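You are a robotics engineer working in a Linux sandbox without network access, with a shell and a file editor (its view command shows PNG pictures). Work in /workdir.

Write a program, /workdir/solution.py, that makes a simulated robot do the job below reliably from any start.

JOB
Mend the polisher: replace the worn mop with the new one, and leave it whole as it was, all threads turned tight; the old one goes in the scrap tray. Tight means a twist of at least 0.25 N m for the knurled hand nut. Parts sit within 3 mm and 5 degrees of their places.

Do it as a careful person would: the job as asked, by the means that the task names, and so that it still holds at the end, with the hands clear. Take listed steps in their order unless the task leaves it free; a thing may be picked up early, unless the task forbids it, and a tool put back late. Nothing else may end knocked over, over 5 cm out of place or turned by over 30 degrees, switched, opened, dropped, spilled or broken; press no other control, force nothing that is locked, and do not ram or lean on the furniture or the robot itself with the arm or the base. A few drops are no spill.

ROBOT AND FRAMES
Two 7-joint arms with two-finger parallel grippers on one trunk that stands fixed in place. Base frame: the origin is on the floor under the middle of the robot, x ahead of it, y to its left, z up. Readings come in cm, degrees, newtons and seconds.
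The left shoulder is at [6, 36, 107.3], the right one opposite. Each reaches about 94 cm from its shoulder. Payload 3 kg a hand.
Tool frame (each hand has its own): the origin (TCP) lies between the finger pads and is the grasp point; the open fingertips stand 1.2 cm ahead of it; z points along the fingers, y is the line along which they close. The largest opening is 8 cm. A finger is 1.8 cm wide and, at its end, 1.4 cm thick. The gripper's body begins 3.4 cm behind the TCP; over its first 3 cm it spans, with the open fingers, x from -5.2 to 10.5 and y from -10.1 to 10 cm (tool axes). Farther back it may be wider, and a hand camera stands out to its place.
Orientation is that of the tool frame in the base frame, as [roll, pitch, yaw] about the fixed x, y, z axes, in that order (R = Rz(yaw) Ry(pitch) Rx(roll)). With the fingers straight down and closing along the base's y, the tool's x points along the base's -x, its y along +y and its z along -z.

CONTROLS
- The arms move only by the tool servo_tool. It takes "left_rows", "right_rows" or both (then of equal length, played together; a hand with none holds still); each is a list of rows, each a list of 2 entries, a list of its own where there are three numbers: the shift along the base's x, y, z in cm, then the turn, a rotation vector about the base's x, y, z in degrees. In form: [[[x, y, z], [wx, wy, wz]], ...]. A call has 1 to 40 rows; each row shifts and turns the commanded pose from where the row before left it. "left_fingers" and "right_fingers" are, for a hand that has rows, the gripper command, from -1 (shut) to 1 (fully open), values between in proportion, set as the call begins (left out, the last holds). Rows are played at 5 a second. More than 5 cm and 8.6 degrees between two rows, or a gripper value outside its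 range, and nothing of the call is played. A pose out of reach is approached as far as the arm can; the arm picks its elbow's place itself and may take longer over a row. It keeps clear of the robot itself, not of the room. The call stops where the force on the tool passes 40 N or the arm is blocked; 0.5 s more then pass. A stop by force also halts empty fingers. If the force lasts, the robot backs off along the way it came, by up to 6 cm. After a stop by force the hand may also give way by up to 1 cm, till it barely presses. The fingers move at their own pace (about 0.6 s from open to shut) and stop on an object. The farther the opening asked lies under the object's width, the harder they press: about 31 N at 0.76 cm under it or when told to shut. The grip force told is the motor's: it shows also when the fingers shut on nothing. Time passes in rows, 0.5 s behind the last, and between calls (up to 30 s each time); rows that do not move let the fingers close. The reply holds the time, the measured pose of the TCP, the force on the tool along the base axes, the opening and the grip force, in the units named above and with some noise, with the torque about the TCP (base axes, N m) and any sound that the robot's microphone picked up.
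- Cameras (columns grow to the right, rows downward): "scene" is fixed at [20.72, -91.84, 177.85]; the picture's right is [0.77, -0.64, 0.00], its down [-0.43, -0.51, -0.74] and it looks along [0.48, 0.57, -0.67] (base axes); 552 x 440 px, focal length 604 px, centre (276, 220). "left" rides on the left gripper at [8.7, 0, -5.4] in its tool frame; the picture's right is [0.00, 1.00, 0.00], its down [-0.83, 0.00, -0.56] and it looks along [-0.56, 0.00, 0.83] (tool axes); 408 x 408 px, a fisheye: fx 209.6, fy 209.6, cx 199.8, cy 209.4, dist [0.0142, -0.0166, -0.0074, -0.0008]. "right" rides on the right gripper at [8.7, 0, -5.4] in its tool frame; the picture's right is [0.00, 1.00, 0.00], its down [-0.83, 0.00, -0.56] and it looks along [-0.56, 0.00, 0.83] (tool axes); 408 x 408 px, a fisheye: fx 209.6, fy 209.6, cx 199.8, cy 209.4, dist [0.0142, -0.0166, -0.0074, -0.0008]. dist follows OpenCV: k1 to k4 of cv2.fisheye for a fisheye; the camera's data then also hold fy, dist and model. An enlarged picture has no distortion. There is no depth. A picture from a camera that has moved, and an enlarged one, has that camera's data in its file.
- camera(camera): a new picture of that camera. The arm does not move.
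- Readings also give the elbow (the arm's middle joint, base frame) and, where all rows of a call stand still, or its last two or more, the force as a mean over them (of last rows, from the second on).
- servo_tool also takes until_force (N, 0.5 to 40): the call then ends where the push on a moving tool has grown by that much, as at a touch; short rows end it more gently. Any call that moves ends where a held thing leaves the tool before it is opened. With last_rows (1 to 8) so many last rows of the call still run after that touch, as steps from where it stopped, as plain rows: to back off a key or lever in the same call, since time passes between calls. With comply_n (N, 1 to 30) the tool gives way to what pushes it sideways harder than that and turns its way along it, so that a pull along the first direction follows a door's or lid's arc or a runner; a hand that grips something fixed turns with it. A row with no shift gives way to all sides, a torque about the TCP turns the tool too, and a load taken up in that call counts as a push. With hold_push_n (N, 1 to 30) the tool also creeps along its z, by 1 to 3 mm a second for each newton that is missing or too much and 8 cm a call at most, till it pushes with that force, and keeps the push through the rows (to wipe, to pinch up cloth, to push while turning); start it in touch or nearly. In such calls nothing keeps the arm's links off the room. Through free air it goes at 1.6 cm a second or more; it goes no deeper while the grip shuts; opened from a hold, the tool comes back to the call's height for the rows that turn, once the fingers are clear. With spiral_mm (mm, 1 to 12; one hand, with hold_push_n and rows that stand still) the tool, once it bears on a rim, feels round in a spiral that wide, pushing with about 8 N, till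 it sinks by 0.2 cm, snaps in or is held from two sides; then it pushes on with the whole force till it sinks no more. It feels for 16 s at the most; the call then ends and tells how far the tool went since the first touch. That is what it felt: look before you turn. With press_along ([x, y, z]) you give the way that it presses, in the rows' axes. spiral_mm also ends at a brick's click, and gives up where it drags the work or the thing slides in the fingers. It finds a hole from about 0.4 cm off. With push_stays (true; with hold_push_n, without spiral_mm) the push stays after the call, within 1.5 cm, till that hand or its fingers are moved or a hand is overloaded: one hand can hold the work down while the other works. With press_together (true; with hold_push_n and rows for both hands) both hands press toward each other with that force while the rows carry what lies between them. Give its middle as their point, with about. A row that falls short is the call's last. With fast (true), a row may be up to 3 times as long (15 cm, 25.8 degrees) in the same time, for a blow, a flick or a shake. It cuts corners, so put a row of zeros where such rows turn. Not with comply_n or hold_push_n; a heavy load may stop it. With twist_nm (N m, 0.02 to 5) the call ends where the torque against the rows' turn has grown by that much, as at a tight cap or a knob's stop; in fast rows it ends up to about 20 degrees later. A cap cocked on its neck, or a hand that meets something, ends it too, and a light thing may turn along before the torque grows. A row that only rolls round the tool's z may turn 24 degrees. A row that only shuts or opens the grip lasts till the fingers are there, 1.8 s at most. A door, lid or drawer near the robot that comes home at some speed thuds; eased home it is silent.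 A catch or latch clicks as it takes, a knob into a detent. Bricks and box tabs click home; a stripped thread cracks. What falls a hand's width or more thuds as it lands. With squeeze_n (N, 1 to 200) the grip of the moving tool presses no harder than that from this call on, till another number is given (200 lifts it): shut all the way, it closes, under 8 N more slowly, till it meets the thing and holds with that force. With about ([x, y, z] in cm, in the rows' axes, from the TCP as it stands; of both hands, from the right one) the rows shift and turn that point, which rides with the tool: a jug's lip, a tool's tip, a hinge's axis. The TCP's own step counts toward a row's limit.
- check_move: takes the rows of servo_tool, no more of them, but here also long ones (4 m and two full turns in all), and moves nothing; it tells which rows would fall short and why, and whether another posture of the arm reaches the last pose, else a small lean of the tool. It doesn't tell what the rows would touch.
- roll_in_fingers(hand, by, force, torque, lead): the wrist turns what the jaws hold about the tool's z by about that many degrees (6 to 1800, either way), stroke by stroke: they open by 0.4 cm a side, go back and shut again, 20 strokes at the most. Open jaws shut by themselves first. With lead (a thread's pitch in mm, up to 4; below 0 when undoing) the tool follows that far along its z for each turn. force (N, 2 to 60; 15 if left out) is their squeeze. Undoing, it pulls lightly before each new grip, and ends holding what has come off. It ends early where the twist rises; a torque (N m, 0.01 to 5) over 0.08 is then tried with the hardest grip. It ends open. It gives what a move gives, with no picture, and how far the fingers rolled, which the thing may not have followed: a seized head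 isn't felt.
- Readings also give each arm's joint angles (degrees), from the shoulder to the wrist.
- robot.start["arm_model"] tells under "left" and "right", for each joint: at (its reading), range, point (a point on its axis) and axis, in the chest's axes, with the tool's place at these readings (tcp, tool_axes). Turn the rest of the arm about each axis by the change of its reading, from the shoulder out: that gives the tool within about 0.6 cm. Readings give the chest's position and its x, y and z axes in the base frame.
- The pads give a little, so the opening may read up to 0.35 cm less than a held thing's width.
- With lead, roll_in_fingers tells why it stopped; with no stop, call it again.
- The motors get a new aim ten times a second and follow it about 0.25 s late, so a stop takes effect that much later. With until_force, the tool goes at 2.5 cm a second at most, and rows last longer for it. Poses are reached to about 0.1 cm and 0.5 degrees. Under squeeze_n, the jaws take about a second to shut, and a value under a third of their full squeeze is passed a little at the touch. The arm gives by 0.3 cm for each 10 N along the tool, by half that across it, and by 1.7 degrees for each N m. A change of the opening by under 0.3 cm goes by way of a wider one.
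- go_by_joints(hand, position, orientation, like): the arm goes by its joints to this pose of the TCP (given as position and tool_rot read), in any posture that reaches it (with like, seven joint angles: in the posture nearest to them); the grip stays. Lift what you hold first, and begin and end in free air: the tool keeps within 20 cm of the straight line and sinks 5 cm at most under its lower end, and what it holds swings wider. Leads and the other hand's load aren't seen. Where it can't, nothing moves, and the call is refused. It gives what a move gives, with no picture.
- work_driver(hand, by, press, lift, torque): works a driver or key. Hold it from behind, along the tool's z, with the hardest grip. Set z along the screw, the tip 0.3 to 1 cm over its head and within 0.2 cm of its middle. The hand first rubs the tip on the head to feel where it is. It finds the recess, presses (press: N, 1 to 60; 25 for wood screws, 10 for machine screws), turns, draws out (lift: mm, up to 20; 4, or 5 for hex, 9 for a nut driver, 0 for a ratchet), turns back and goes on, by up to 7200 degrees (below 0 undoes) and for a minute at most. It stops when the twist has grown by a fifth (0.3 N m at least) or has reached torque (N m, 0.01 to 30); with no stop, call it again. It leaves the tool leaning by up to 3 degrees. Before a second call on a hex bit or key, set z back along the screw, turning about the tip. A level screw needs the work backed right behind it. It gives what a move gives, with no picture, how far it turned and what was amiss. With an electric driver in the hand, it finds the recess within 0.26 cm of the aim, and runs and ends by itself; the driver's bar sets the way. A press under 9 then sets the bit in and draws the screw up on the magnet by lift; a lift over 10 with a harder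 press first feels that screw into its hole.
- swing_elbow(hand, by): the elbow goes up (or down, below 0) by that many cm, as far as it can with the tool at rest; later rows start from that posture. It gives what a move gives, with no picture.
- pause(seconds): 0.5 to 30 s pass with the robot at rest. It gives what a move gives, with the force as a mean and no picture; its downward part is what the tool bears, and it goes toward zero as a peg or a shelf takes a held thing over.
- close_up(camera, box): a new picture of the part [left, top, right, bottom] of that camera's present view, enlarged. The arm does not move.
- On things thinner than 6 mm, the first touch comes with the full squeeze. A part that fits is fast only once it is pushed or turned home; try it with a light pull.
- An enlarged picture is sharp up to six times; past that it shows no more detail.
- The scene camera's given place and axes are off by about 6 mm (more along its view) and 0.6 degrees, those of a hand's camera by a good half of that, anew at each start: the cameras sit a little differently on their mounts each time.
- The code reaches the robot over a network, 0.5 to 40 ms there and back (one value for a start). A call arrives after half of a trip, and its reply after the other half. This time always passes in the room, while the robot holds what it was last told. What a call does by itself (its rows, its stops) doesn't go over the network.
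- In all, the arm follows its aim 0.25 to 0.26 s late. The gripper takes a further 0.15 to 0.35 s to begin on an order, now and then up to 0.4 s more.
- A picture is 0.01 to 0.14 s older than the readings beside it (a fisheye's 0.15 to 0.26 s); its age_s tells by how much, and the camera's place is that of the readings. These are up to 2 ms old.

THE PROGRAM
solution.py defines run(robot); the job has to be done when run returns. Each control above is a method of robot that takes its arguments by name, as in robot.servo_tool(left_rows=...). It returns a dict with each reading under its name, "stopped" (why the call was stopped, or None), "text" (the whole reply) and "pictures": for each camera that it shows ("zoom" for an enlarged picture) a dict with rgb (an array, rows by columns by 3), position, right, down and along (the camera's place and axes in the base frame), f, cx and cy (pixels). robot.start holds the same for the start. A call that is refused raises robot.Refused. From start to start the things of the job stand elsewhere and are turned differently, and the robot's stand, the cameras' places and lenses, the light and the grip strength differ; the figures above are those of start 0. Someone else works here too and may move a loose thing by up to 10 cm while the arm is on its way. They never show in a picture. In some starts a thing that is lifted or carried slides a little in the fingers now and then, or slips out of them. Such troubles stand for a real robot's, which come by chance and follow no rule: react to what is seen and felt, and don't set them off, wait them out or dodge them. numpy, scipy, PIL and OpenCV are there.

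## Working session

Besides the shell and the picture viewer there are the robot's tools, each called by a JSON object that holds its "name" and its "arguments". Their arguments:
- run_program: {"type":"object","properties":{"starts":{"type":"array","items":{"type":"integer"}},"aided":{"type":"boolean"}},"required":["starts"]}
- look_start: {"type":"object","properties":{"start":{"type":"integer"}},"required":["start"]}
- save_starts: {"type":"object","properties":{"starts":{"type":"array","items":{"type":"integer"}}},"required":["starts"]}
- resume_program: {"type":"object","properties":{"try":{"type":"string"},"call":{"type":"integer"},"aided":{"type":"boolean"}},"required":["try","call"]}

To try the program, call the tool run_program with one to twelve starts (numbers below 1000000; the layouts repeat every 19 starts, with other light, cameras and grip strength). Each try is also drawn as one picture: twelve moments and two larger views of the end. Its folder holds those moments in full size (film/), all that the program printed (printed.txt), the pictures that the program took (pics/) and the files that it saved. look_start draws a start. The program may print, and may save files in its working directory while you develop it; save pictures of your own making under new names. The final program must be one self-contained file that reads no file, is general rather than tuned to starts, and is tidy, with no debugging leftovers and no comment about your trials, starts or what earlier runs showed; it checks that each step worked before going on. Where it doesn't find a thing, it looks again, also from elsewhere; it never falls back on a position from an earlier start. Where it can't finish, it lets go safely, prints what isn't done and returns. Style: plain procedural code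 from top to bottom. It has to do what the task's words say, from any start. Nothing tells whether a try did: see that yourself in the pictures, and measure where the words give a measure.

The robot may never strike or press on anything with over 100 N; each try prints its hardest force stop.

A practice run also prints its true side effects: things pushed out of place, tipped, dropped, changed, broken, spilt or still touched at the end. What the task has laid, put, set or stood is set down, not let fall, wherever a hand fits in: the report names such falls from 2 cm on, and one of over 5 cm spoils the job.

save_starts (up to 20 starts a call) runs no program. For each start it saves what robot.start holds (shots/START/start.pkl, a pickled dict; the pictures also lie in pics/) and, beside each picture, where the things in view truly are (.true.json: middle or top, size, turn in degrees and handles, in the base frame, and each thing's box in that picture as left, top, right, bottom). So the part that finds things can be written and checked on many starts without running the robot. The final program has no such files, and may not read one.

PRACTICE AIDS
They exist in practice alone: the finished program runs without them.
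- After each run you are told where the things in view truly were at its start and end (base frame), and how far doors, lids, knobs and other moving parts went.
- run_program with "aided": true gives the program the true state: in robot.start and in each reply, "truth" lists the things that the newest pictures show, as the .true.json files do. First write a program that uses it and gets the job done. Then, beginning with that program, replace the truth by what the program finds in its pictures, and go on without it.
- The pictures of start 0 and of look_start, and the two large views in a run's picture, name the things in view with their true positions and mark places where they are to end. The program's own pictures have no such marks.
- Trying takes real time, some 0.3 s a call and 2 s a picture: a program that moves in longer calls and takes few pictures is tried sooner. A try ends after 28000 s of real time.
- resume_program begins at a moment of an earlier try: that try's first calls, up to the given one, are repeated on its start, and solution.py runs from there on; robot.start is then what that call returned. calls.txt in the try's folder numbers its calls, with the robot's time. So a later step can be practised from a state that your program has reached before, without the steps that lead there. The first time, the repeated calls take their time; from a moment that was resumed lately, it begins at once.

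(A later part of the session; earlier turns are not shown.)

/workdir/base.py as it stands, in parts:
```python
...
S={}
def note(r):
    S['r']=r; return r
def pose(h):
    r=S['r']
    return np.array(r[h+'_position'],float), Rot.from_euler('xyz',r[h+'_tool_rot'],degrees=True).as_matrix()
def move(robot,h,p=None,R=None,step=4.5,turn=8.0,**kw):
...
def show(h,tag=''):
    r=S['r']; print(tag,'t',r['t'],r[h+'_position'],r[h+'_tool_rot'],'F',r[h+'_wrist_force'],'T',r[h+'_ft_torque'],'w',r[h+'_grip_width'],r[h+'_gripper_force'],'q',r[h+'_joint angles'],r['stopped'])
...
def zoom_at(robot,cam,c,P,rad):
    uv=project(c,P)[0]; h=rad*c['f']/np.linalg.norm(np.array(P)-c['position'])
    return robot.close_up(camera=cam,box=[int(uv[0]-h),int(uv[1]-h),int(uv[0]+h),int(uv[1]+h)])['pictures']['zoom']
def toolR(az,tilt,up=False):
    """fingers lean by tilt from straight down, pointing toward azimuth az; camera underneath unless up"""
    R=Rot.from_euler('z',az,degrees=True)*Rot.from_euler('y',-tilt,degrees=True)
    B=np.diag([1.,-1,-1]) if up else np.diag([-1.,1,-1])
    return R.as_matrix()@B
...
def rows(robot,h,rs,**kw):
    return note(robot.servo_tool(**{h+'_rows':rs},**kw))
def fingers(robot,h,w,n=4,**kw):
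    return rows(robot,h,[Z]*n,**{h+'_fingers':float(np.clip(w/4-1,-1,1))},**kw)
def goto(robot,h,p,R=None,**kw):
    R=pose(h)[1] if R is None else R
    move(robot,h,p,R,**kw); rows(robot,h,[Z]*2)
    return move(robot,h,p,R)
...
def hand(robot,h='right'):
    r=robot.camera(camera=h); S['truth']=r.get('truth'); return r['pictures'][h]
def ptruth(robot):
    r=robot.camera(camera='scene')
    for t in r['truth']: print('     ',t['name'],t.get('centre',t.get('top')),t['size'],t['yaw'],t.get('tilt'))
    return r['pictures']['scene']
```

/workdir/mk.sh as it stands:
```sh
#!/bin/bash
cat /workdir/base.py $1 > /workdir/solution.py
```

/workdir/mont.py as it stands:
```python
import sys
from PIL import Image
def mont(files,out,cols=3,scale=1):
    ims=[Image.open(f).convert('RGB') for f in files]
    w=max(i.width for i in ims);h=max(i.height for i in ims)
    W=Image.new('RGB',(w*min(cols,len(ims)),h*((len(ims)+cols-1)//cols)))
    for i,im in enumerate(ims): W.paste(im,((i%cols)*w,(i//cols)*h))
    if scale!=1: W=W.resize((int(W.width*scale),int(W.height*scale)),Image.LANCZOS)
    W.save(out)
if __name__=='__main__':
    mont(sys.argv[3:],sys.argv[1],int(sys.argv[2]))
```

```bash
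cd /workdir/runs/007*; cat printed.txt; tail -3 calls.txt;  python3 /workdir/mont.py /workdir/pics/a.png 3 $(ls pics/*zoom.png | tail -n 9)
```

```text
      new mop [91.4, -34.7, 75.6] [10.0, 10.0, 3.2] -147.0 0
      cotton mop [78.5, -19.0, 86.8] [10.0, 10.0, 3.2] -90.0 0
      clamp flange [78.5, -19.0, 89.0] [5.4, 5.4, 1.2] -90.0 0
      knurled hand nut [78.5, -19.0, 95.7] [4.4, 4.4, 1.8] -52.0 2
      end cap [62.0, -25.0, 74.9] [2.2, 2.2, 1.9] -90.0 0
      worn mop [78.5, -19.0, 81.6] [10.0, 10.0, 3.2] -90.0 0
      scrap tray [84.5, 23.0, 74.4] [12.8, 12.8] -90.0 None
      leaflet [116.6, -10.8, 87.3] [42.0, 19.3, 26.5] -82.0 0
over t 278.7 [62.01, -14.95, 76.44] [180.0, 0.0, 179.9] F [0.7, 0.1, -0.7] T [0.01, -0.01, 0.02] w 4.31 37.3 q [18.5, 37.6, 2.0, 114.6, -2.7, 27.8, 22.5] None
down t 280.8 [62.11, -14.91, 75.63] [180.0, 0.0, 179.9] F [0.8, -0.3, -0.1] T [-0.03, 0.02, -0.03] w 4.31 36.8 q [18.6, 38.9, 1.9, 113.9, -2.7, 27.2, 22.5] stopped in row 8 (right hand): the force on the tool changed by as much as was asked; the commanded pose now lies on the row's line, as far along as the tool got
open t 282.5 [62.07, -14.94, 75.63] [180.0, 0.0, 179.9] F [-0.1, 1.0, 0.7] T [0.03, 0.01, -0.01] w 6.53 0.0 q [18.5, 38.8, 1.9, 114.1, -2.7, 27.1, 22.5] None
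 t 288.8 [78.54, -19.02, 89.8] [-180.0, 0.1, -179.6] F [-0.3, 0.7, 0.6] T [-0.01, 0.02, 0.01] w 7.98 0.1 q [12.4, 46.2, 1.2, 74.9, -1.0, 58.8, 13.2] None
grip flange t 291.0 [78.54, -19.01, 89.79] [179.9, 0.1, -179.6] F [-0.1, 0.2, 0.1] T [0.03, -0.03, -0.01] w 5.33 38.5 q [12.4, 46.2, 1.2, 74.9, -0.9, 58.8, 13.2] None
 t 293.9 [78.68, -18.97, 95.95] [-180.0, 0.1, -179.6] F [0.3, 0.6, -1.3] T [-0.03, 0.02, -0.01] w 5.33 38.6 q [12.4, 42.5, 1.2, 72.0, -0.9, 65.4, 13.2] None
over t 300.5 [62.02, -5.05, 76.39] [179.7, 0.2, 180.0] F [0.6, 0.3, -0.1] T [0.02, 0.0, -0.02] w 5.29 36.3 q [25.3, 42.7, 3.7, 104.9, -4.4, 32.3, 31.6] None
down t 302.5 [62.05, -5.07, 75.53] [179.8, 0.2, 180.0] F [1.3, -0.1, -0.1] T [-0.02, -0.01, -0.02] w 5.29 36.2 q [25.3, 43.8, 3.5, 104.3, -4.4, 31.7, 31.6] stopped in row 7 (right hand): the force on the tool changed by as much as was asked; the commanded pose now lies on the row's line, as far along as the tool got
open t 304.2 [62.05, -5.07, 75.53] [179.8, 0.2, -179.9] F [-0.1, 0.1, 0.4] T [-0.02, 0.0, 0.02] w 7.99 0.0 q [25.3, 43.8, 3.5, 104.3, -4.4, 31.7, 31.6] None
 t 309.9 [78.39, -19.55, 100.55] [180.0, -50.0, 80.2] F [-0.3, 0.0, 0.2] T [-0.01, 0.0, 0.0] w 5.63 0.0 q [0.7, 34.5, 3.9, 86.8, 56.3, 59.8, 72.9] None
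 t 312.5 [78.46, -19.45, 95.44] [179.9, -49.9, 79.9] F [0.5, 0.5, 0.3] T [0.03, 0.0, 0.01] w 5.63 0.1 q [0.6, 38.5, 4.6, 87.3, 58.1, 56.4, 69.0] None
 t 315.2 [78.36, -19.44, 88.79] [-179.6, -50.0, 80.0] F [-0.5, -0.5, 0.1] T [-0.01, 0.0, 0.0] w 5.63 0.1 q [0.1, 44.8, 5.7, 86.2, 59.8, 53.8, 64.1] None
grip cotton t 317.4 [78.4, -19.4, 88.79] [179.6, -50.2, 80.5] F [-0.7, 0.5, 0.5] T [0.02, 0.01, 0.0] w 3.44 38.1 q [0.0, 44.8, 5.9, 86.3, 60.2, 53.4, 63.5] None
 t 319.4 [78.44, -19.42, 90.79] [179.6, -50.2, 80.5] F [-0.9, 0.9, -1.0] T [-0.01, 0.03, -0.01] w 3.44 37.5 q [0.0, 42.8, 5.7, 86.8, 59.6, 54.2, 64.9] None
 t 321.4 [78.41, -19.39, 92.83] [179.6, -50.2, 80.5] F [-0.9, -0.3, -1.4] T [-0.01, -0.01, 0.01] w 3.44 37.9 q [0.1, 40.9, 5.5, 87.2, 58.9, 55.2, 66.5] None
 t 323.3 [78.45, -19.39, 94.78] [179.6, -50.2, 80.5] F [0.4, 1.1, -0.5] T [0.0, -0.03, 0.0] w 3.44 37.6 q [0.1, 39.2, 5.3, 87.3, 58.2, 56.1, 68.0] None
 t 325.2 [78.46, -19.35, 96.82] [179.6, -50.2, 80.5] F [0.2, 0.1, -1.3] T [0.01, -0.02, -0.01] w 3.44 37.5 q [0.2, 37.5, 5.1, 87.3, 57.5, 57.2, 69.7] None
      new mop [91.4, -34.7, 75.6] [10.0, 10.0, 3.2] -147.0 0
      spacer [78.5, -19.0, 84.2] [3.2, 3.2, 2.0] -90.0 0
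      cotton mop [78.5, -19.0, 94.8] [10.0, 10.0, 3.2] -90.0 0
      clamp flange [62.0, -5.1, 74.6] [5.4, 5.4, 1.2] -96.0 0
      knurled hand nut [62.0, -15.0, 74.9] [4.4, 4.4, 1.8] 89.0 0
      end cap [62.0, -25.0, 74.9] [2.2, 2.2, 1.9] -90.0 0
      worn mop [78.5, -19.0, 81.6] [10.0, 10.0, 3.2] -90.0 0
      scrap tray [84.5, 23.0, 74.4] [12.8, 12.8] -90.0 None
      leaflet [116.6, -10.8, 87.3] [42.0, 19.3, 26.5] -82.0 0
104 325.3 s close_up
105 325.3 s camera
106 325.4 s close_up
```

View /workdir/pics/a.png

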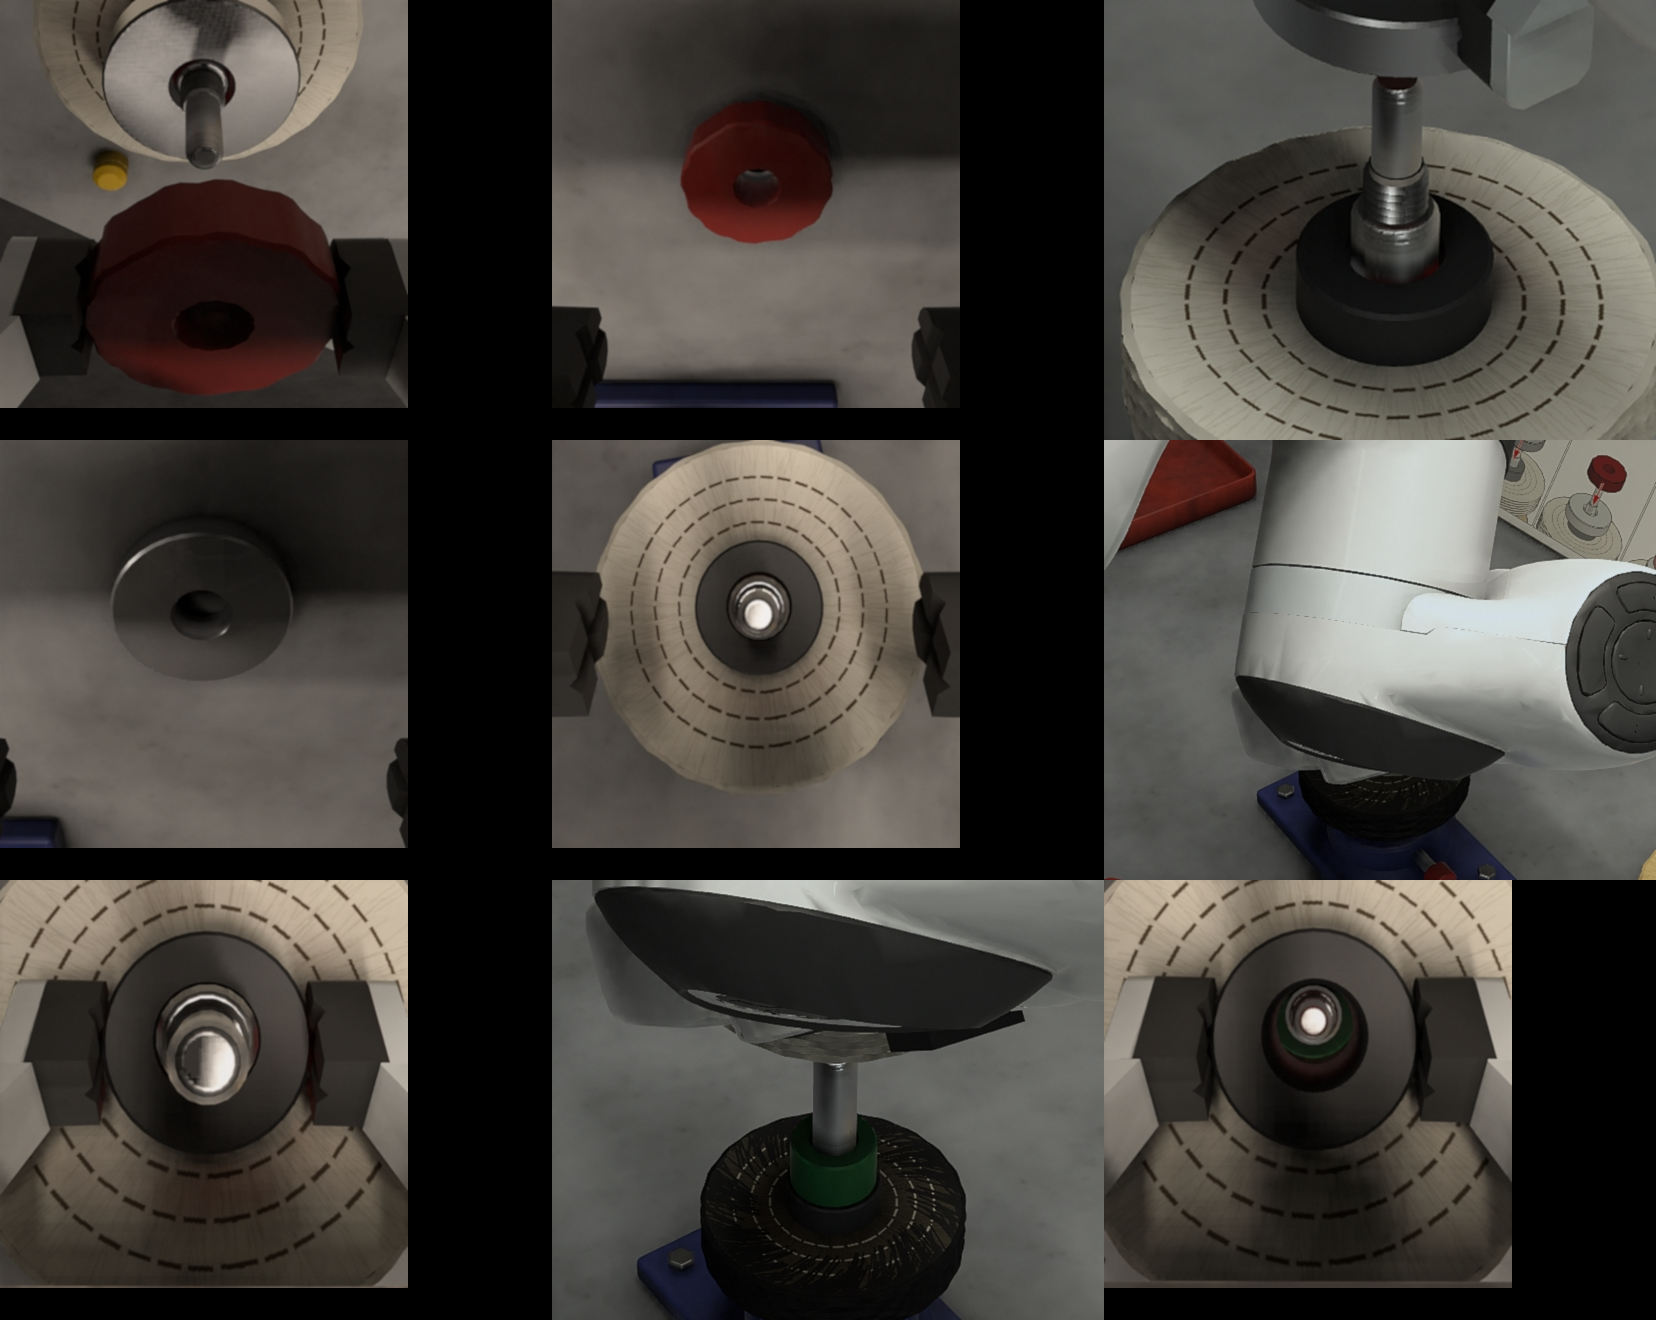

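```bash
cd /workdir; cat >> base.py <<'E'
up=np.array([0,0,1.])
def park(robot,h,p,R,w,back=None):
    goto(robot,h,[p[0],p[1],pose(h)[0][2]],R)
    goto(robot,h,[p[0],p[1],p[2]+1],R); show(h,'over')
    rows(robot,h,[[[0,0,-0.15],[0,0,0]]]*12,until_force=3); show(h,'down')
    fingers(robot,h,w); show(h,'open')
    move(robot,h,pose(h)[0]+6*up); k=hand(robot,h); zoom_at(robot,h,k,[p[0],p[1],76],6)
def gp(xy,zc,az,th,a=0.45):
    d=np.array([np.cos(np.radians(az)),np.sin(np.radians(az)),0]); t=np.radians(th)
    return np.array([xy[0],xy[1],zc+1.2*np.cos(t)+0.9*np.sin(t)])-a*d
def begin(robot):
    note(robot.start if 'right_position' in robot.start else robot.pause(seconds=0.5))
E
cat > e6.py <<'E'
def run(robot):
    begin(robot); c=ptruth(robot); h='right'
    A=np.array([78.5,-19,0])
    az,th=80,50; R=toolR(az,th,True)
    move(robot,h,pose(h)[0]+2*up)
    park(robot,h,gp((66,-38),76.15,az,th),R,5.5)
    move(robot,h,pose(h)[0]*[1,1,0]+97*up)
    goto(robot,h,gp(A,94,az,th),R); show(h)
    k=hand(robot); zoom_at(robot,h,k,A+86*up,5)
    goto(robot,h,gp(A,84.0,az,th),R,until_force=8); show(h)
    r=fingers(robot,h,0,6); show(h,'grip spacer')
    k=hand(robot); zoom_at(robot,h,k,A+85*up,3)
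    for i in range(3):
        r=rows(robot,h,[[[0,0,0.5],[0,0,0]]]*8+[Z]*3,until_force=8); show(h)
    k=hand(robot); zoom_at(robot,h,k,A+96*up,3)
    park(robot,h,gp((66,-54),74.8,az,th),R,5.5)
    move(robot,h,pose(h)[0]*[1,1,0]+97*up)
    az,th=80,60; R=toolR(az,th,True)
    goto(robot,h,gp(A,94,az,th),R); show(h)
    k=hand(robot); zoom_at(robot,h,k,A+86*up,5)
    goto(robot,h,gp(A,82.15,az,th),R,until_force=8); show(h)
    r=fingers(robot,h,0,6); show(h,'grip worn')
    k=hand(robot); zoom_at(robot,h,k,A+83*up,3)
    zoom_at(robot,'scene',c,A+88*up,12)
    for i in range(4):
        r=rows(robot,h,[[[0,0,0.5],[0,0,0]]]*8+[Z]*3,until_force=8); show(h)
    k=hand(robot); zoom_at(robot,h,k,A+98*up,3)
    park(robot,h,gp((70,6),76.15,az,th),R,5.5)
    move(robot,h,pose(h)[0]*[1,1,0]+99*up)
    move(robot,h,[60,-45,105])
    ptruth(robot)
    zoom_at(robot,'scene',c,A+86*up,9)
    h='left'; R=toolR(-25,20)
    goto(robot,h,gp((70,6),86,-25,20,0),R,left_fingers=0.4); show(h)
    k=hand(robot,h); zoom_at(robot,h,k,[70,6,77],6)
    goto(robot,h,gp((70,6),76.15,-25,20,0),R); show(h)
    r=fingers(robot,h,0,6); show(h,'grip worn')
    move(robot,h,pose(h)[0]+5*up)
    park(robot,h,gp((84.5,23),76.55,-10,20,0),toolR(-10,20),5.5)
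    ptruth(robot)
E
./mk.sh e6.py
```

```text
(no output)
```

{"name": "resume_program", "arguments": {"try": "007_start1", "call": 106, "aided": true}}

```text
start 1: the program ran to its end; ended at 438 s after 97 calls; force stops 0; side effects: none; picture: runs/008_start1/film.png
truly, at the start (base frame, cm): new mop middle [91.4, -34.7, 75.6], turned -147.0 degrees; cotton mop middle [78.5, -19.0, 86.8], turned -90.0 degrees; clamp flange middle [78.5, -19.0, 89.0], turned -90.0 degrees; knurled hand nut middle [78.5, -19.0, 90.5], turned -90.0 degrees; end cap middle [78.5, -19.0, 92.4], turned -90.0 degrees; worn mop middle [78.5, -19.0, 81.6], turned -90.0 degrees; scrap tray top [84.5, 23.0, 74.4], turned -90.0 degrees
truly, at the end (base frame, cm): clamp flange middle [78.5, -19.0, 79.4], turned -90.0 degrees; new mop middle [91.4, -34.7, 75.6], turned -147.0 degrees; spacer middle [66.0, -54.0, 75.0], turned -86.0 degrees; cotton mop middle [66.0, -38.0, 75.6], turned -90.0 degrees; clamp flange middle [62.1, -5.1, 74.6], turned -90.0 degrees; knurled hand nut middle [62.0, -15.0, 74.9], turned 89.0 degrees; end cap middle [62.0, -25.0, 74.9], turned -90.0 degrees; worn mop middle [84.5, 23.0, 76.0], turned -74.0 degrees; scrap tray top [84.5, 23.0, 74.4], turned -90.0 degrees; scrap tray middle [84.5, 23.0, 75.2], turned -90.0 degrees
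9.6, -60.1, 79.8] F [-0.1, 0.2, -1.3] T [-0.02, -0.01, -0.06] w 3.47 38.6 q [13.7, 57.6, 18.1, 84.4, 84.3, 34.9, 47.3] None
down t 407.2 [69.92, 5.66, 77.57] [179.8, -60.2, 80.4] F [-0.8, 0.1, -0.1] T [-0.01, -0.06, -0.03] w 3.47 38.2 q [13.7, 59.0, 18.2, 83.4, 84.6, 34.7, 46.3] stopped in row 9 (right hand): the force on the tool changed by as much as was asked; the commanded pose now lies on the row's line, as far along as the tool got
open t 409.0 [69.88, 5.63, 77.57] [179.8, -60.2, 80.4] F [0.2, -0.6, -0.1] T [0.04, -0.01, 0.0] w 5.45 0.1 q [13.7, 58.9, 18.2, 83.5, 84.7, 34.7, 46.2] None
      new mop [91.4, -34.7, 75.6] [10.0, 10.0, 3.2] -147.0 0
      cotton mop [66.0, -38.0, 75.6] [10.0, 10.0, 3.2] -90.0 0
      clamp flange [62.1, -5.1, 74.6] [5.4, 5.4, 1.2] -90.0 0
      knurled hand nut [62.0, -15.0, 74.9] [4.4, 4.4, 1.8] 89.0 0
      end cap [62.0, -25.0, 74.9] [2.2, 2.2, 1.9] -90.0 0
      worn mop [70.0, 6.0, 75.6] [10.0, 10.0, 3.2] -90.0 0
      scrap tray [84.5, 23.0, 74.4] [12.8, 12.8] -90.0 None
 t 418.5 [69.96, 5.97, 87.52] [-179.8, 19.9, 154.8] F [-0.4, -1.5, 1.4] T [0.03, 0.02, 0.01] w 5.59 0.0 q [16.6, 35.0, 8.4, 106.1, -11.3, 19.6, 7.5] None
 t 421.4 [70.03, 5.98, 77.61] [-179.7, 20.2, 154.8] F [0.4, -0.3, -0.1] T [0.02, 0.01, 0.02] w 5.59 0.0 q [19.1, 47.1, 5.2, 102.3, -13.1, 10.8, 9.2] None
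grip worn t 424.0 [70.03, 6.02, 77.59] [-179.7, 19.9, 154.9] F [-0.3, -0.7, 1.3] T [-0.04, 0.07, 0.0] w 3.55 37.5 q [19.0, 47.1, 5.3, 102.1, -13.1, 11.3, 9.1] None
over t 432.2 [84.53, 23.06, 78.97] [179.9, 19.8, 169.8] F [0.5, 0.7, -1.5] T [-0.01, 0.01, 0.01] w 3.55 37.8 q [5.6, 58.7, 4.6, 76.3, -7.2, 25.4, 3.2] None
down t 434.6 [84.61, 22.98, 78.02] [-180.0, 19.8, 169.9] F [-0.4, 0.1, -0.3] T [-0.05, -0.03, 0.02] w 3.55 37.7 q [5.7, 60.1, 4.6, 75.2, -7.2, 25.1, 3.1] stopped in row 9 (left hand): the force on the tool changed by as much as was asked; the commanded pose now lies on the row's line, as far along as the tool got
open t 436.4 [84.61, 22.98, 78.02] [-180.0, 19.8, 169.9] F [-0.2, -0.3, -0.2] T [-0.03, -0.02, 0.0] w 5.52 0.2 q [5.7, 60.1, 4.6, 75.2, -7.2, 25.1, 3.1] None
      new mop [91.4, -34.7, 75.6] [10.0, 10.0, 3.2] -147.0 0
      clamp flange [62.1, -5.1, 74.6] [5.4, 5.4, 1.2] -90.0 0
      knurled hand nut [62.0, -15.0, 74.9] [4.4, 4.4, 1.8] 89.0 0
      worn mop [84.5, 23.0, 76.0] [10.0, 10.0, 3.2] -74.0 0
      scrap tray [84.5, 23.0, 74.4] [12.8, 12.8] -90.0 None
      scrap tray [84.5, 23.0, 75.2] [14.0, 14.0, 2.5] -90.0 0
```

```bash
cd /workdir/runs/008*; cat printed.txt | cut -c1-200 | head -30; tail -3 calls.txt;  python3 /workdir/mont.py /workdir/pics/a.png 4 $(ls pics/*zoom.png | tail -n 13)
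```

```text
      new mop [91.4, -34.7, 75.6] [10.0, 10.0, 3.2] -147.0 0
      spacer [78.4, -19.0, 84.2] [3.2, 3.2, 2.0] -90.0 0
      cotton mop [78.5, -19.0, 94.8] [10.0, 10.0, 3.2] -90.0 0
      clamp flange [62.1, -5.1, 74.6] [5.4, 5.4, 1.2] -90.0 0
      knurled hand nut [62.0, -15.0, 74.9] [4.4, 4.4, 1.8] 89.0 0
      end cap [62.0, -25.0, 74.9] [2.2, 2.2, 1.9] -90.0 0
      worn mop [78.5, -19.0, 81.6] [10.0, 10.0, 3.2] -90.0 0
      scrap tray [84.5, 23.0, 74.4] [12.8, 12.8] -90.0 None
      leaflet [116.6, -10.8, 87.3] [42.0, 19.3, 26.5] -82.0 0
over t 333.6 [65.95, -38.4, 78.55] [-179.9, -50.0, 80.0] F [-0.3, -0.1, -0.8] T [-0.01, 0.02, -0.02] w 3.44 37.9 q [-13.2, 41.3, -0.4, 107.1, 63.9, 58.7, 37.8] None
down t 336.1 [66.02, -38.4, 77.57] [180.0, -50.0, 80.1] F [0.7, 0.0, 1.0] T [0.03, -0.01, -0.09] w 3.44 38.2 q [-13.3, 42.7, -0.2, 106.4, 64.3, 58.3, 37.0] stopped in row 9 (right hand): the force on 
open t 337.8 [65.98, -38.38, 77.56] [180.0, -50.0, 80.1] F [-0.3, 0.8, -0.5] T [0.03, -0.01, -0.01] w 5.44 0.1 q [-13.3, 42.7, -0.2, 106.5, 64.3, 58.3, 37.0] None
 t 343.4 [78.38, -19.42, 95.54] [-179.7, -49.8, 79.8] F [0.2, -0.3, -0.2] T [0.01, 0.0, -0.01] w 5.44 0.0 q [0.6, 38.5, 4.6, 87.3, 57.8, 56.8, 69.3] None
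 t 349.7 [78.49, -19.42, 85.45] [-180.0, -50.2, 80.1] F [0.1, -0.4, 0.3] T [-0.01, 0.02, 0.0] w 5.44 0.1 q [-0.2, 48.6, 6.4, 84.8, 61.0, 52.1, 61.6] None
grip spacer t 351.9 [78.48, -19.41, 85.37] [179.6, -50.1, 80.4] F [-0.9, 0.4, -0.2] T [-0.01, 0.0, -0.02] w 3.03 38.1 q [-0.1, 48.5, 6.4, 84.9, 61.0, 51.8, 61.3] None
 t 354.7 [78.41, -19.39, 89.4] [179.5, -50.1, 80.4] F [0.2, -1.2, -0.4] T [0.02, -0.01, 0.01] w 3.03 38.1 q [-0.1, 44.1, 6.1, 86.7, 59.9, 53.3, 64.0] None
 t 357.4 [78.4, -19.34, 93.42] [179.5, -50.1, 80.4] F [0.0, -0.7, -0.6] T [-0.03, 0.04, -0.01] w 3.03 37.7 q [0.0, 40.3, 5.7, 87.4, 58.6, 55.1, 67.1] None
 t 360.2 [78.46, -19.34, 97.37] [179.5, -50.1, 80.4] F [-0.7, 0.5, -0.9] T [0.02, -0.02, 0.02] w 3.03 37.7 q [0.1, 37.0, 5.3, 87.4, 57.2, 57.2, 70.3] None
over t 367.5 [65.89, -54.41, 77.24] [179.7, -49.9, 80.3] F [0.3, -0.1, 0.8] T [-0.01, -0.01, 0.01] w 3.04 38.0 q [-24.3, 50.8, -5.4, 91.1, 54.7, 71.4, 37.0] None
down t 369.7 [65.91, -54.4, 76.3] [179.8, -49.9, 80.3] F [0.3, -0.5, 0.4] T [0.02, -0.04, 0.02] w 3.04 38.1 q [-24.5, 52.0, -5.2, 90.4, 54.8, 71.0, 36.6] stopped in row 8 (right hand): the force on th
open t 371.4 [65.91, -54.4, 76.3] [179.7, -49.9, 80.3] F [0.6, -0.4, 0.0] T [0.02, -0.01, -0.01] w 5.54 0.0 q [-24.5, 52.0, -5.2, 90.4, 54.8, 71.0, 36.6] None
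 t 378.0 [78.4, -19.53, 95.3] [-179.7, -60.0, 79.7] F [-0.5, 0.1, 0.3] T [-0.01, -0.03, 0.07] w 5.54 0.1 q [-4.2, 40.3, 8.4, 87.6, 66.5, 60.2, 61.6] None
 t 385.0 [78.47, -19.36, 83.55] [179.8, -59.9, 80.2] F [0.5, -0.2, -0.7] T [0.03, -0.02, 0.04] w 5.54 0.0 q [-4.3, 52.8, 9.5, 83.1, 68.6, 56.2, 53.3] None
grip worn t 387.1 [78.46, -19.37, 83.55] [179.2, -59.7, 80.6] F [-0.2, -0.5, 0.0] T [0.02, -0.02, 0.02] w 3.47 37.8 q [-4.2, 52.7, 9.5, 83.2, 68.7, 55.9, 53.1] None
 t 390.0 [78.38, -19.34, 87.57] [179.3, -59.7, 80.6] F [0.0, -1.2, -0.6] T [0.01, 0.03, 0.02] w 3.47 37.6 q [-4.4, 48.0, 9.5, 85.6, 67.9, 56.8, 55.6] None
 t 392.7 [78.43, -19.28, 91.57] [179.3, -59.7, 80.6] F [0.0, 0.8, 0.0] T [-0.02, -0.01, -0.02] w 3.47 38.0 q [-4.5, 43.8, 9.4, 87.0, 67.0, 58.0, 58.5] None
 t 395.5 [78.35, -19.32, 95.56] [179.3, -59.7, 80.6] F [-0.1, 0.2, -0.7] T [-0.01, -0.01, -0.01] w 3.47 37.7 q [-3.4, 39.8, 7.7, 87.9, 66.9, 60.0, 61.3] None
 t 398.2 [78.44, -19.26, 99.56] [179.3, -59.7, 80.6] F [0.0, -0.9, -0.8] T [0.01, -0.02, -0.01] w 3.47 38.2 q [-3.4, 36.5, 7.5, 87.8, 65.6, 61.5, 64.8] None
over t 404.9 [69.88, 5.63, 78.51] [-179.6, -60.1, 79.8] F [-0.1, 0.2, -1.3] T [-0.02, -0.01, -0.06] w 3.47 38.6 q [13.7, 57.6, 18.1, 84.4, 84.3, 34.9, 47.3] None
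down t 407.2 [69.92, 5.66, 77.57] [179.8, -60.2, 80.4] F [-0.8, 0.1, -0.1] T [-0.01, -0.06, -0.03] w 3.47 38.2 q [13.7, 59.0, 18.2, 83.4, 84.6, 34.7, 46.3] stopped in row 9 (right hand): the force on 
201 437.5 s camera
202 437.5 s close_up
203 437.5 s camera
```

View /workdir/pics/a.png

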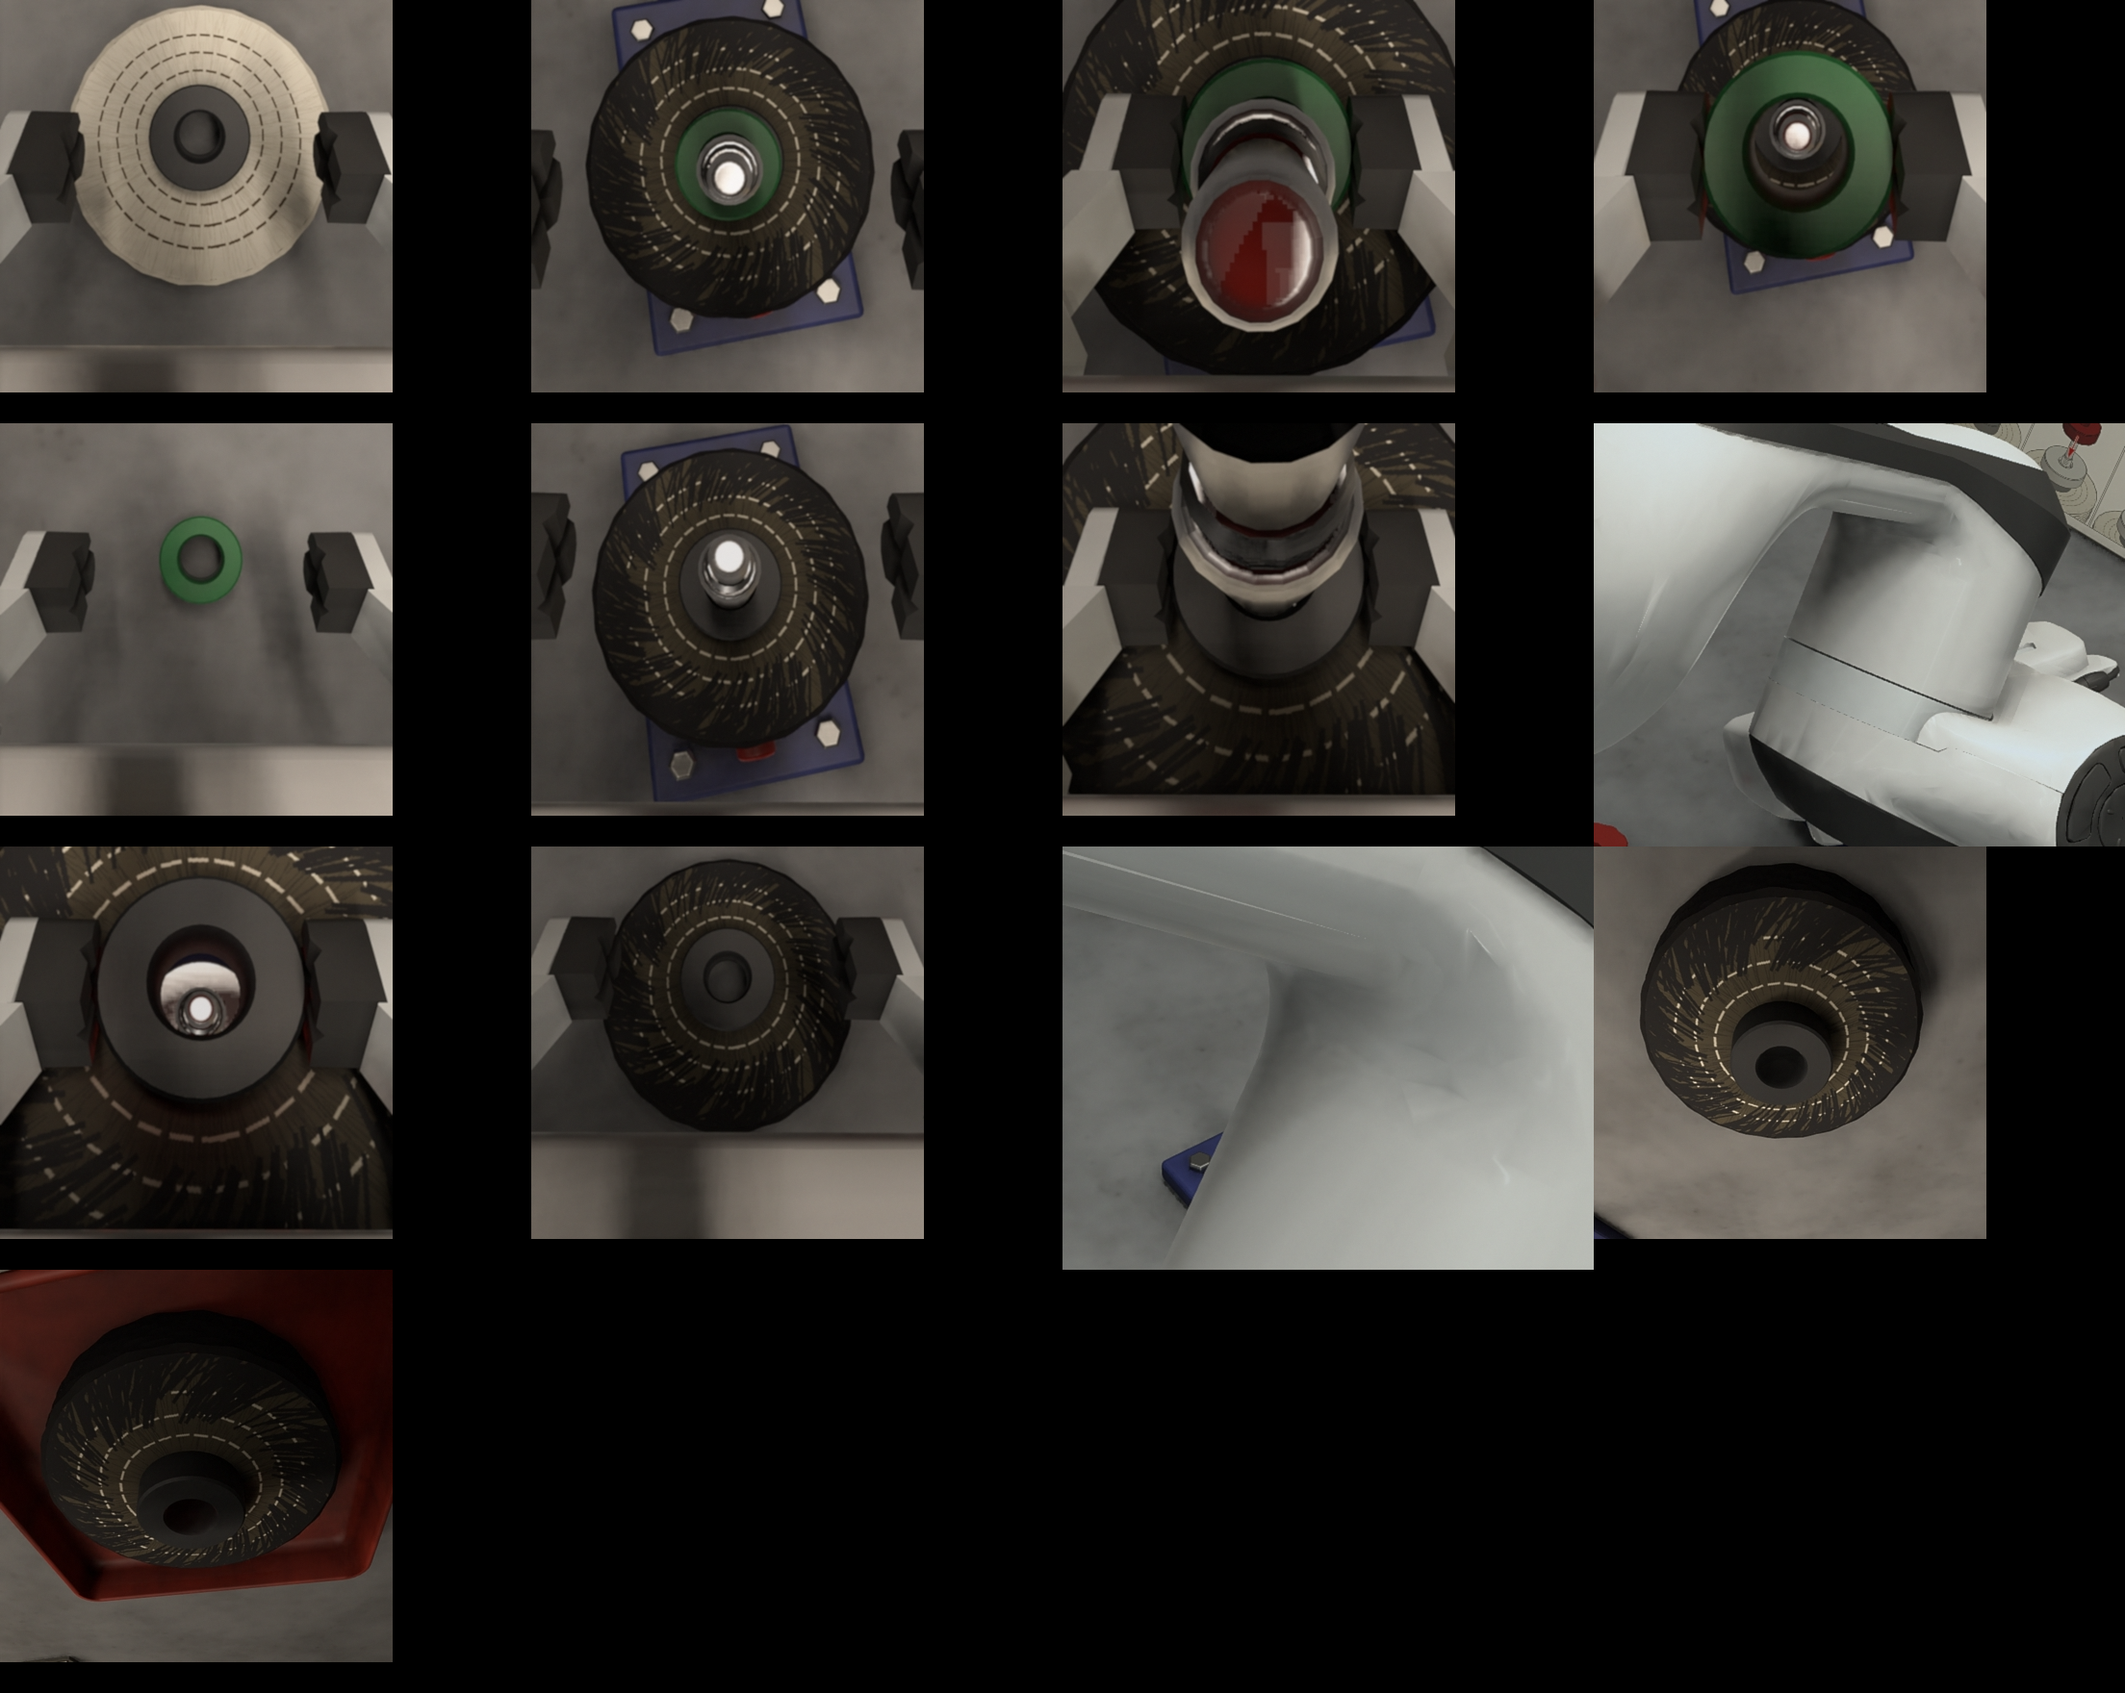

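```bash
cd /workdir; cat > e7.py <<'E'
def pick(robot,h,xy,zc,az,th,w,R=None,a=0.45):
    R=toolR(az,th,True)
    move(robot,h,gp(xy,97,az,th,a),R,right_fingers=w/4-1); show(h)
    goto(robot,h,gp(xy,zc+6,az,th,a),R); show(h)
    k=hand(robot); zoom_at(robot,h,k,[xy[0],xy[1],76],6)
    goto(robot,h,gp(xy,zc,az,th,a),R,until_force=8); show(h)
    r=fingers(robot,h,0,6); show(h,'grip')
    move(robot,h,pose(h)[0]*[1,1,0]+100*up)
def thread(robot,h,p0,ztop,zend,R,name):
    goto(robot,h,p0*[1,1,0]+ztop*up,R); show(h,'above')
    k=hand(robot); zoom_at(robot,h,k,pose(h)[0],3); print([t for t in S['truth'] if t['name']==name])
    while pose(h)[0][2]>zend-0.3:
        r=rows(robot,h,[[[0,0,-0.25],[0,0,0]]]*6+[Z]*2,until_force=6); show(h,'  in')
        if r['stopped']: break
    hand(robot); print([t for t in S['truth'] if t['name']==name])
def run(robot):
    begin(robot); h='right'
    move(robot,'left',[60,30,110])
    A=np.array([78.5,-19,0])
    pick(robot,h,(91.4,-34.7),76.15,30,60,5.5)
    R=toolR(80,60,True)
    thread(robot,h,gp(A+[0.15,0,0],0,80,60),97,83.5,R,'new mop')
    if pose(h)[0][2]>84: return
    fingers(robot,h,5.5); move(robot,h,pose(h)[0]*[1,1,0]+98*up,until_force=8)
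    pick(robot,h,(66,-54),74.8,80,50,5.5)
    R=toolR(80,50,True)
    thread(robot,h,gp(A+[0,0.15,0],0,80,50),95.5,85.4,R,'spacer')
    if pose(h)[0][2]>86: return
    fingers(robot,h,5.5); move(robot,h,pose(h)[0]*[1,1,0]+98*up,until_force=8)
    pick(robot,h,(66,-38),76.15,80,50,5.5)
    thread(robot,h,gp(A+[0,-0.25,0],0,80,50),97,88.8,R,'cotton mop')
    if pose(h)[0][2]>89.3: return
    fingers(robot,h,5.5); move(robot,h,pose(h)[0]*[1,1,0]+98*up,until_force=8)
E
./mk.sh e7.py
```

```text
(no output)
```

{"name": "resume_program", "arguments": {"try": "008_start1", "call": 203, "aided": true}}

```text
start 1: the program ran to its end; ended at 466 s after 22 calls; force stops 0; side effects: ph sisal is still touched; picture: runs/009_start1/film.png
truly, at the start (base frame, cm): new mop middle [91.4, -34.7, 75.6], turned -147.0 degrees; cotton mop middle [78.5, -19.0, 86.8], turned -90.0 degrees; clamp flange middle [78.5, -19.0, 89.0], turned -90.0 degrees; knurled hand nut middle [78.5, -19.0, 90.5], turned -90.0 degrees; end cap middle [78.5, -19.0, 92.4], turned -90.0 degrees; worn mop middle [78.5, -19.0, 81.6], turned -90.0 degrees; scrap tray top [84.5, 23.0, 74.4], turned -90.0 degrees
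truly, at the end (base frame, cm): clamp flange middle [78.5, -19.0, 79.4], turned -90.0 degrees; new mop middle [78.5, -19.0, 89.6], turned -97.0 degrees; spacer middle [67.6, -70.0, 75.0], turned -109.0 degrees; cotton mop middle [66.0, -38.0, 75.6], turned -90.0 degrees; clamp flange middle [62.1, -5.1, 74.6], turned -90.0 degrees; knurled hand nut middle [62.0, -15.0, 74.9], turned 89.0 degrees; end cap middle [62.0, -25.0, 74.9], turned -90.0 degrees; worn mop middle [84.7, 23.0, 76.0], turned -75.0 degrees; scrap tray top [84.5, 23.0, 74.4], turned -90.0 degrees; leaflet middle [116.6, -10.8, 87.3], turned -82.0 degrees; scrap tray middle [84.5, 23.0, 75.2], turned -90.0 degrees
 t 441.6 [90.95, -35.12, 98.47] [-179.9, -59.9, 30.0] F [-1.1, -0.5, 0.2] T [-0.02, -0.03, -0.03] w 5.45 0.1 q [-3.8, 46.7, 5.5, 74.7, 80.7, 23.8, 80.3] None
 t 445.4 [90.92, -34.91, 83.53] [-179.9, -59.9, 30.0] F [-0.5, 0.2, 0.3] T [-0.01, 0.02, 0.0] w 5.45 0.1 q [-6.7, 63.3, 11.2, 65.3, 90.7, 21.1, 63.2] None
 t 450.1 [91.02, -34.89, 77.47] [179.7, -60.3, 30.1] F [0.1, 0.6, -0.1] T [0.0, -0.01, 0.03] w 5.45 0.1 q [-6.6, 72.3, 12.2, 57.4, 92.4, 21.0, 59.3] None
grip t 452.2 [91.03, -34.9, 77.47] [-179.7, -60.1, 29.6] F [0.2, -0.2, -0.6] T [-0.02, -0.03, 0.03] w 3.54 37.4 q [-6.6, 72.3, 12.0, 57.5, 92.0, 21.2, 60.1] None
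above t 457.8 [78.58, -19.47, 96.98] [179.9, -60.1, 80.0] F [-0.4, -0.5, -1.8] T [0.02, -0.01, -0.01] w 3.54 38.2 q [-6.3, 39.2, 11.2, 87.5, 64.4, 59.6, 63.4] None
[{'name': 'new mop', 'centre': [78.7, -19.0, 95.1], 'size': [10.0, 10.0, 3.2], 'yaw': -97.0, 'tilt': 0, 'foot_top_z': [93.5, 96.7]}]
  in t 460.0 [78.54, -19.45, 95.58] [179.8, -60.1, 80.0] F [0.0, -0.3, -0.5] T [0.0, 0.04, -0.01] w 3.54 38.0 q [-6.3, 40.4, 11.4, 87.5, 64.8, 58.9, 62.2] None
  in t 462.1 [78.53, -19.43, 94.04] [179.8, -60.1, 80.0] F [0.7, 0.6, -1.1] T [-0.01, 0.0, -0.04] w 3.54 38.3 q [-6.3, 41.9, 11.5, 87.3, 65.2, 58.3, 61.0] None
  in t 464.2 [78.46, -19.45, 92.49] [-179.9, -60.0, 79.8] F [-1.2, -0.5, -2.3] T [-0.01, 0.06, 0.03] w 3.54 38.0 q [-6.3, 43.3, 11.6, 87.1, 65.4, 57.8, 59.9] None
  in t 466.1 [78.46, -19.44, 91.47] [-179.7, -59.9, 79.7] F [0.2, -0.7, -1.0] T [-0.02, 0.0, -0.01] w 3.54 38.2 q [-6.3, 44.4, 11.6, 86.8, 65.5, 57.5, 59.3] stopped in row 7 (right hand): the force on the tool changed by as much as was asked; the commanded pose now lies on the row's line, as far along as the tool got
[{'name': 'new mop', 'centre': [78.5, -19.0, 89.6], 'size': [10.0, 10.0, 3.2], 'yaw': -97.0, 'tilt': 0, 'foot_top_z': [88.0, 91.2]}]
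```

```bash
cd /workdir/runs/009*; cat printed.txt | cut -c1-190 | head -32; tail -3 calls.txt
```

```text
 t 441.6 [90.95, -35.12, 98.47] [-179.9, -59.9, 30.0] F [-1.1, -0.5, 0.2] T [-0.02, -0.03, -0.03] w 5.45 0.1 q [-3.8, 46.7, 5.5, 74.7, 80.7, 23.8, 80.3] None
 t 445.4 [90.92, -34.91, 83.53] [-179.9, -59.9, 30.0] F [-0.5, 0.2, 0.3] T [-0.01, 0.02, 0.0] w 5.45 0.1 q [-6.7, 63.3, 11.2, 65.3, 90.7, 21.1, 63.2] None
 t 450.1 [91.02, -34.89, 77.47] [179.7, -60.3, 30.1] F [0.1, 0.6, -0.1] T [0.0, -0.01, 0.03] w 5.45 0.1 q [-6.6, 72.3, 12.2, 57.4, 92.4, 21.0, 59.3] None
grip t 452.2 [91.03, -34.9, 77.47] [-179.7, -60.1, 29.6] F [0.2, -0.2, -0.6] T [-0.02, -0.03, 0.03] w 3.54 37.4 q [-6.6, 72.3, 12.0, 57.5, 92.0, 21.2, 60.1] None
above t 457.8 [78.58, -19.47, 96.98] [179.9, -60.1, 80.0] F [-0.4, -0.5, -1.8] T [0.02, -0.01, -0.01] w 3.54 38.2 q [-6.3, 39.2, 11.2, 87.5, 64.4, 59.6, 63.4] None
[{'name': 'new mop', 'centre': [78.7, -19.0, 95.1], 'size': [10.0, 10.0, 3.2], 'yaw': -97.0, 'tilt': 0, 'foot_top_z': [93.5, 96.7]}]
  in t 460.0 [78.54, -19.45, 95.58] [179.8, -60.1, 80.0] F [0.0, -0.3, -0.5] T [0.0, 0.04, -0.01] w 3.54 38.0 q [-6.3, 40.4, 11.4, 87.5, 64.8, 58.9, 62.2] None
  in t 462.1 [78.53, -19.43, 94.04] [179.8, -60.1, 80.0] F [0.7, 0.6, -1.1] T [-0.01, 0.0, -0.04] w 3.54 38.3 q [-6.3, 41.9, 11.5, 87.3, 65.2, 58.3, 61.0] None
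  in t 464.2 [78.46, -19.45, 92.49] [-179.9, -60.0, 79.8] F [-1.2, -0.5, -2.3] T [-0.01, 0.06, 0.03] w 3.54 38.0 q [-6.3, 43.3, 11.6, 87.1, 65.4, 57.8, 59.9] None
  in t 466.1 [78.46, -19.44, 91.47] [-179.7, -59.9, 79.7] F [0.2, -0.7, -1.0] T [-0.02, 0.0, -0.01] w 3.54 38.2 q [-6.3, 44.4, 11.6, 86.8, 65.5, 57.5, 59.3] stopped in row 7 (right hand): th
[{'name': 'new mop', 'centre': [78.5, -19.0, 89.6], 'size': [10.0, 10.0, 3.2], 'yaw': -97.0, 'tilt': 0, 'foot_top_z': [88.0, 91.2]}]
223 464.2 s servo_tool
224 466.1 s servo_tool
225 466.1 s camera
```

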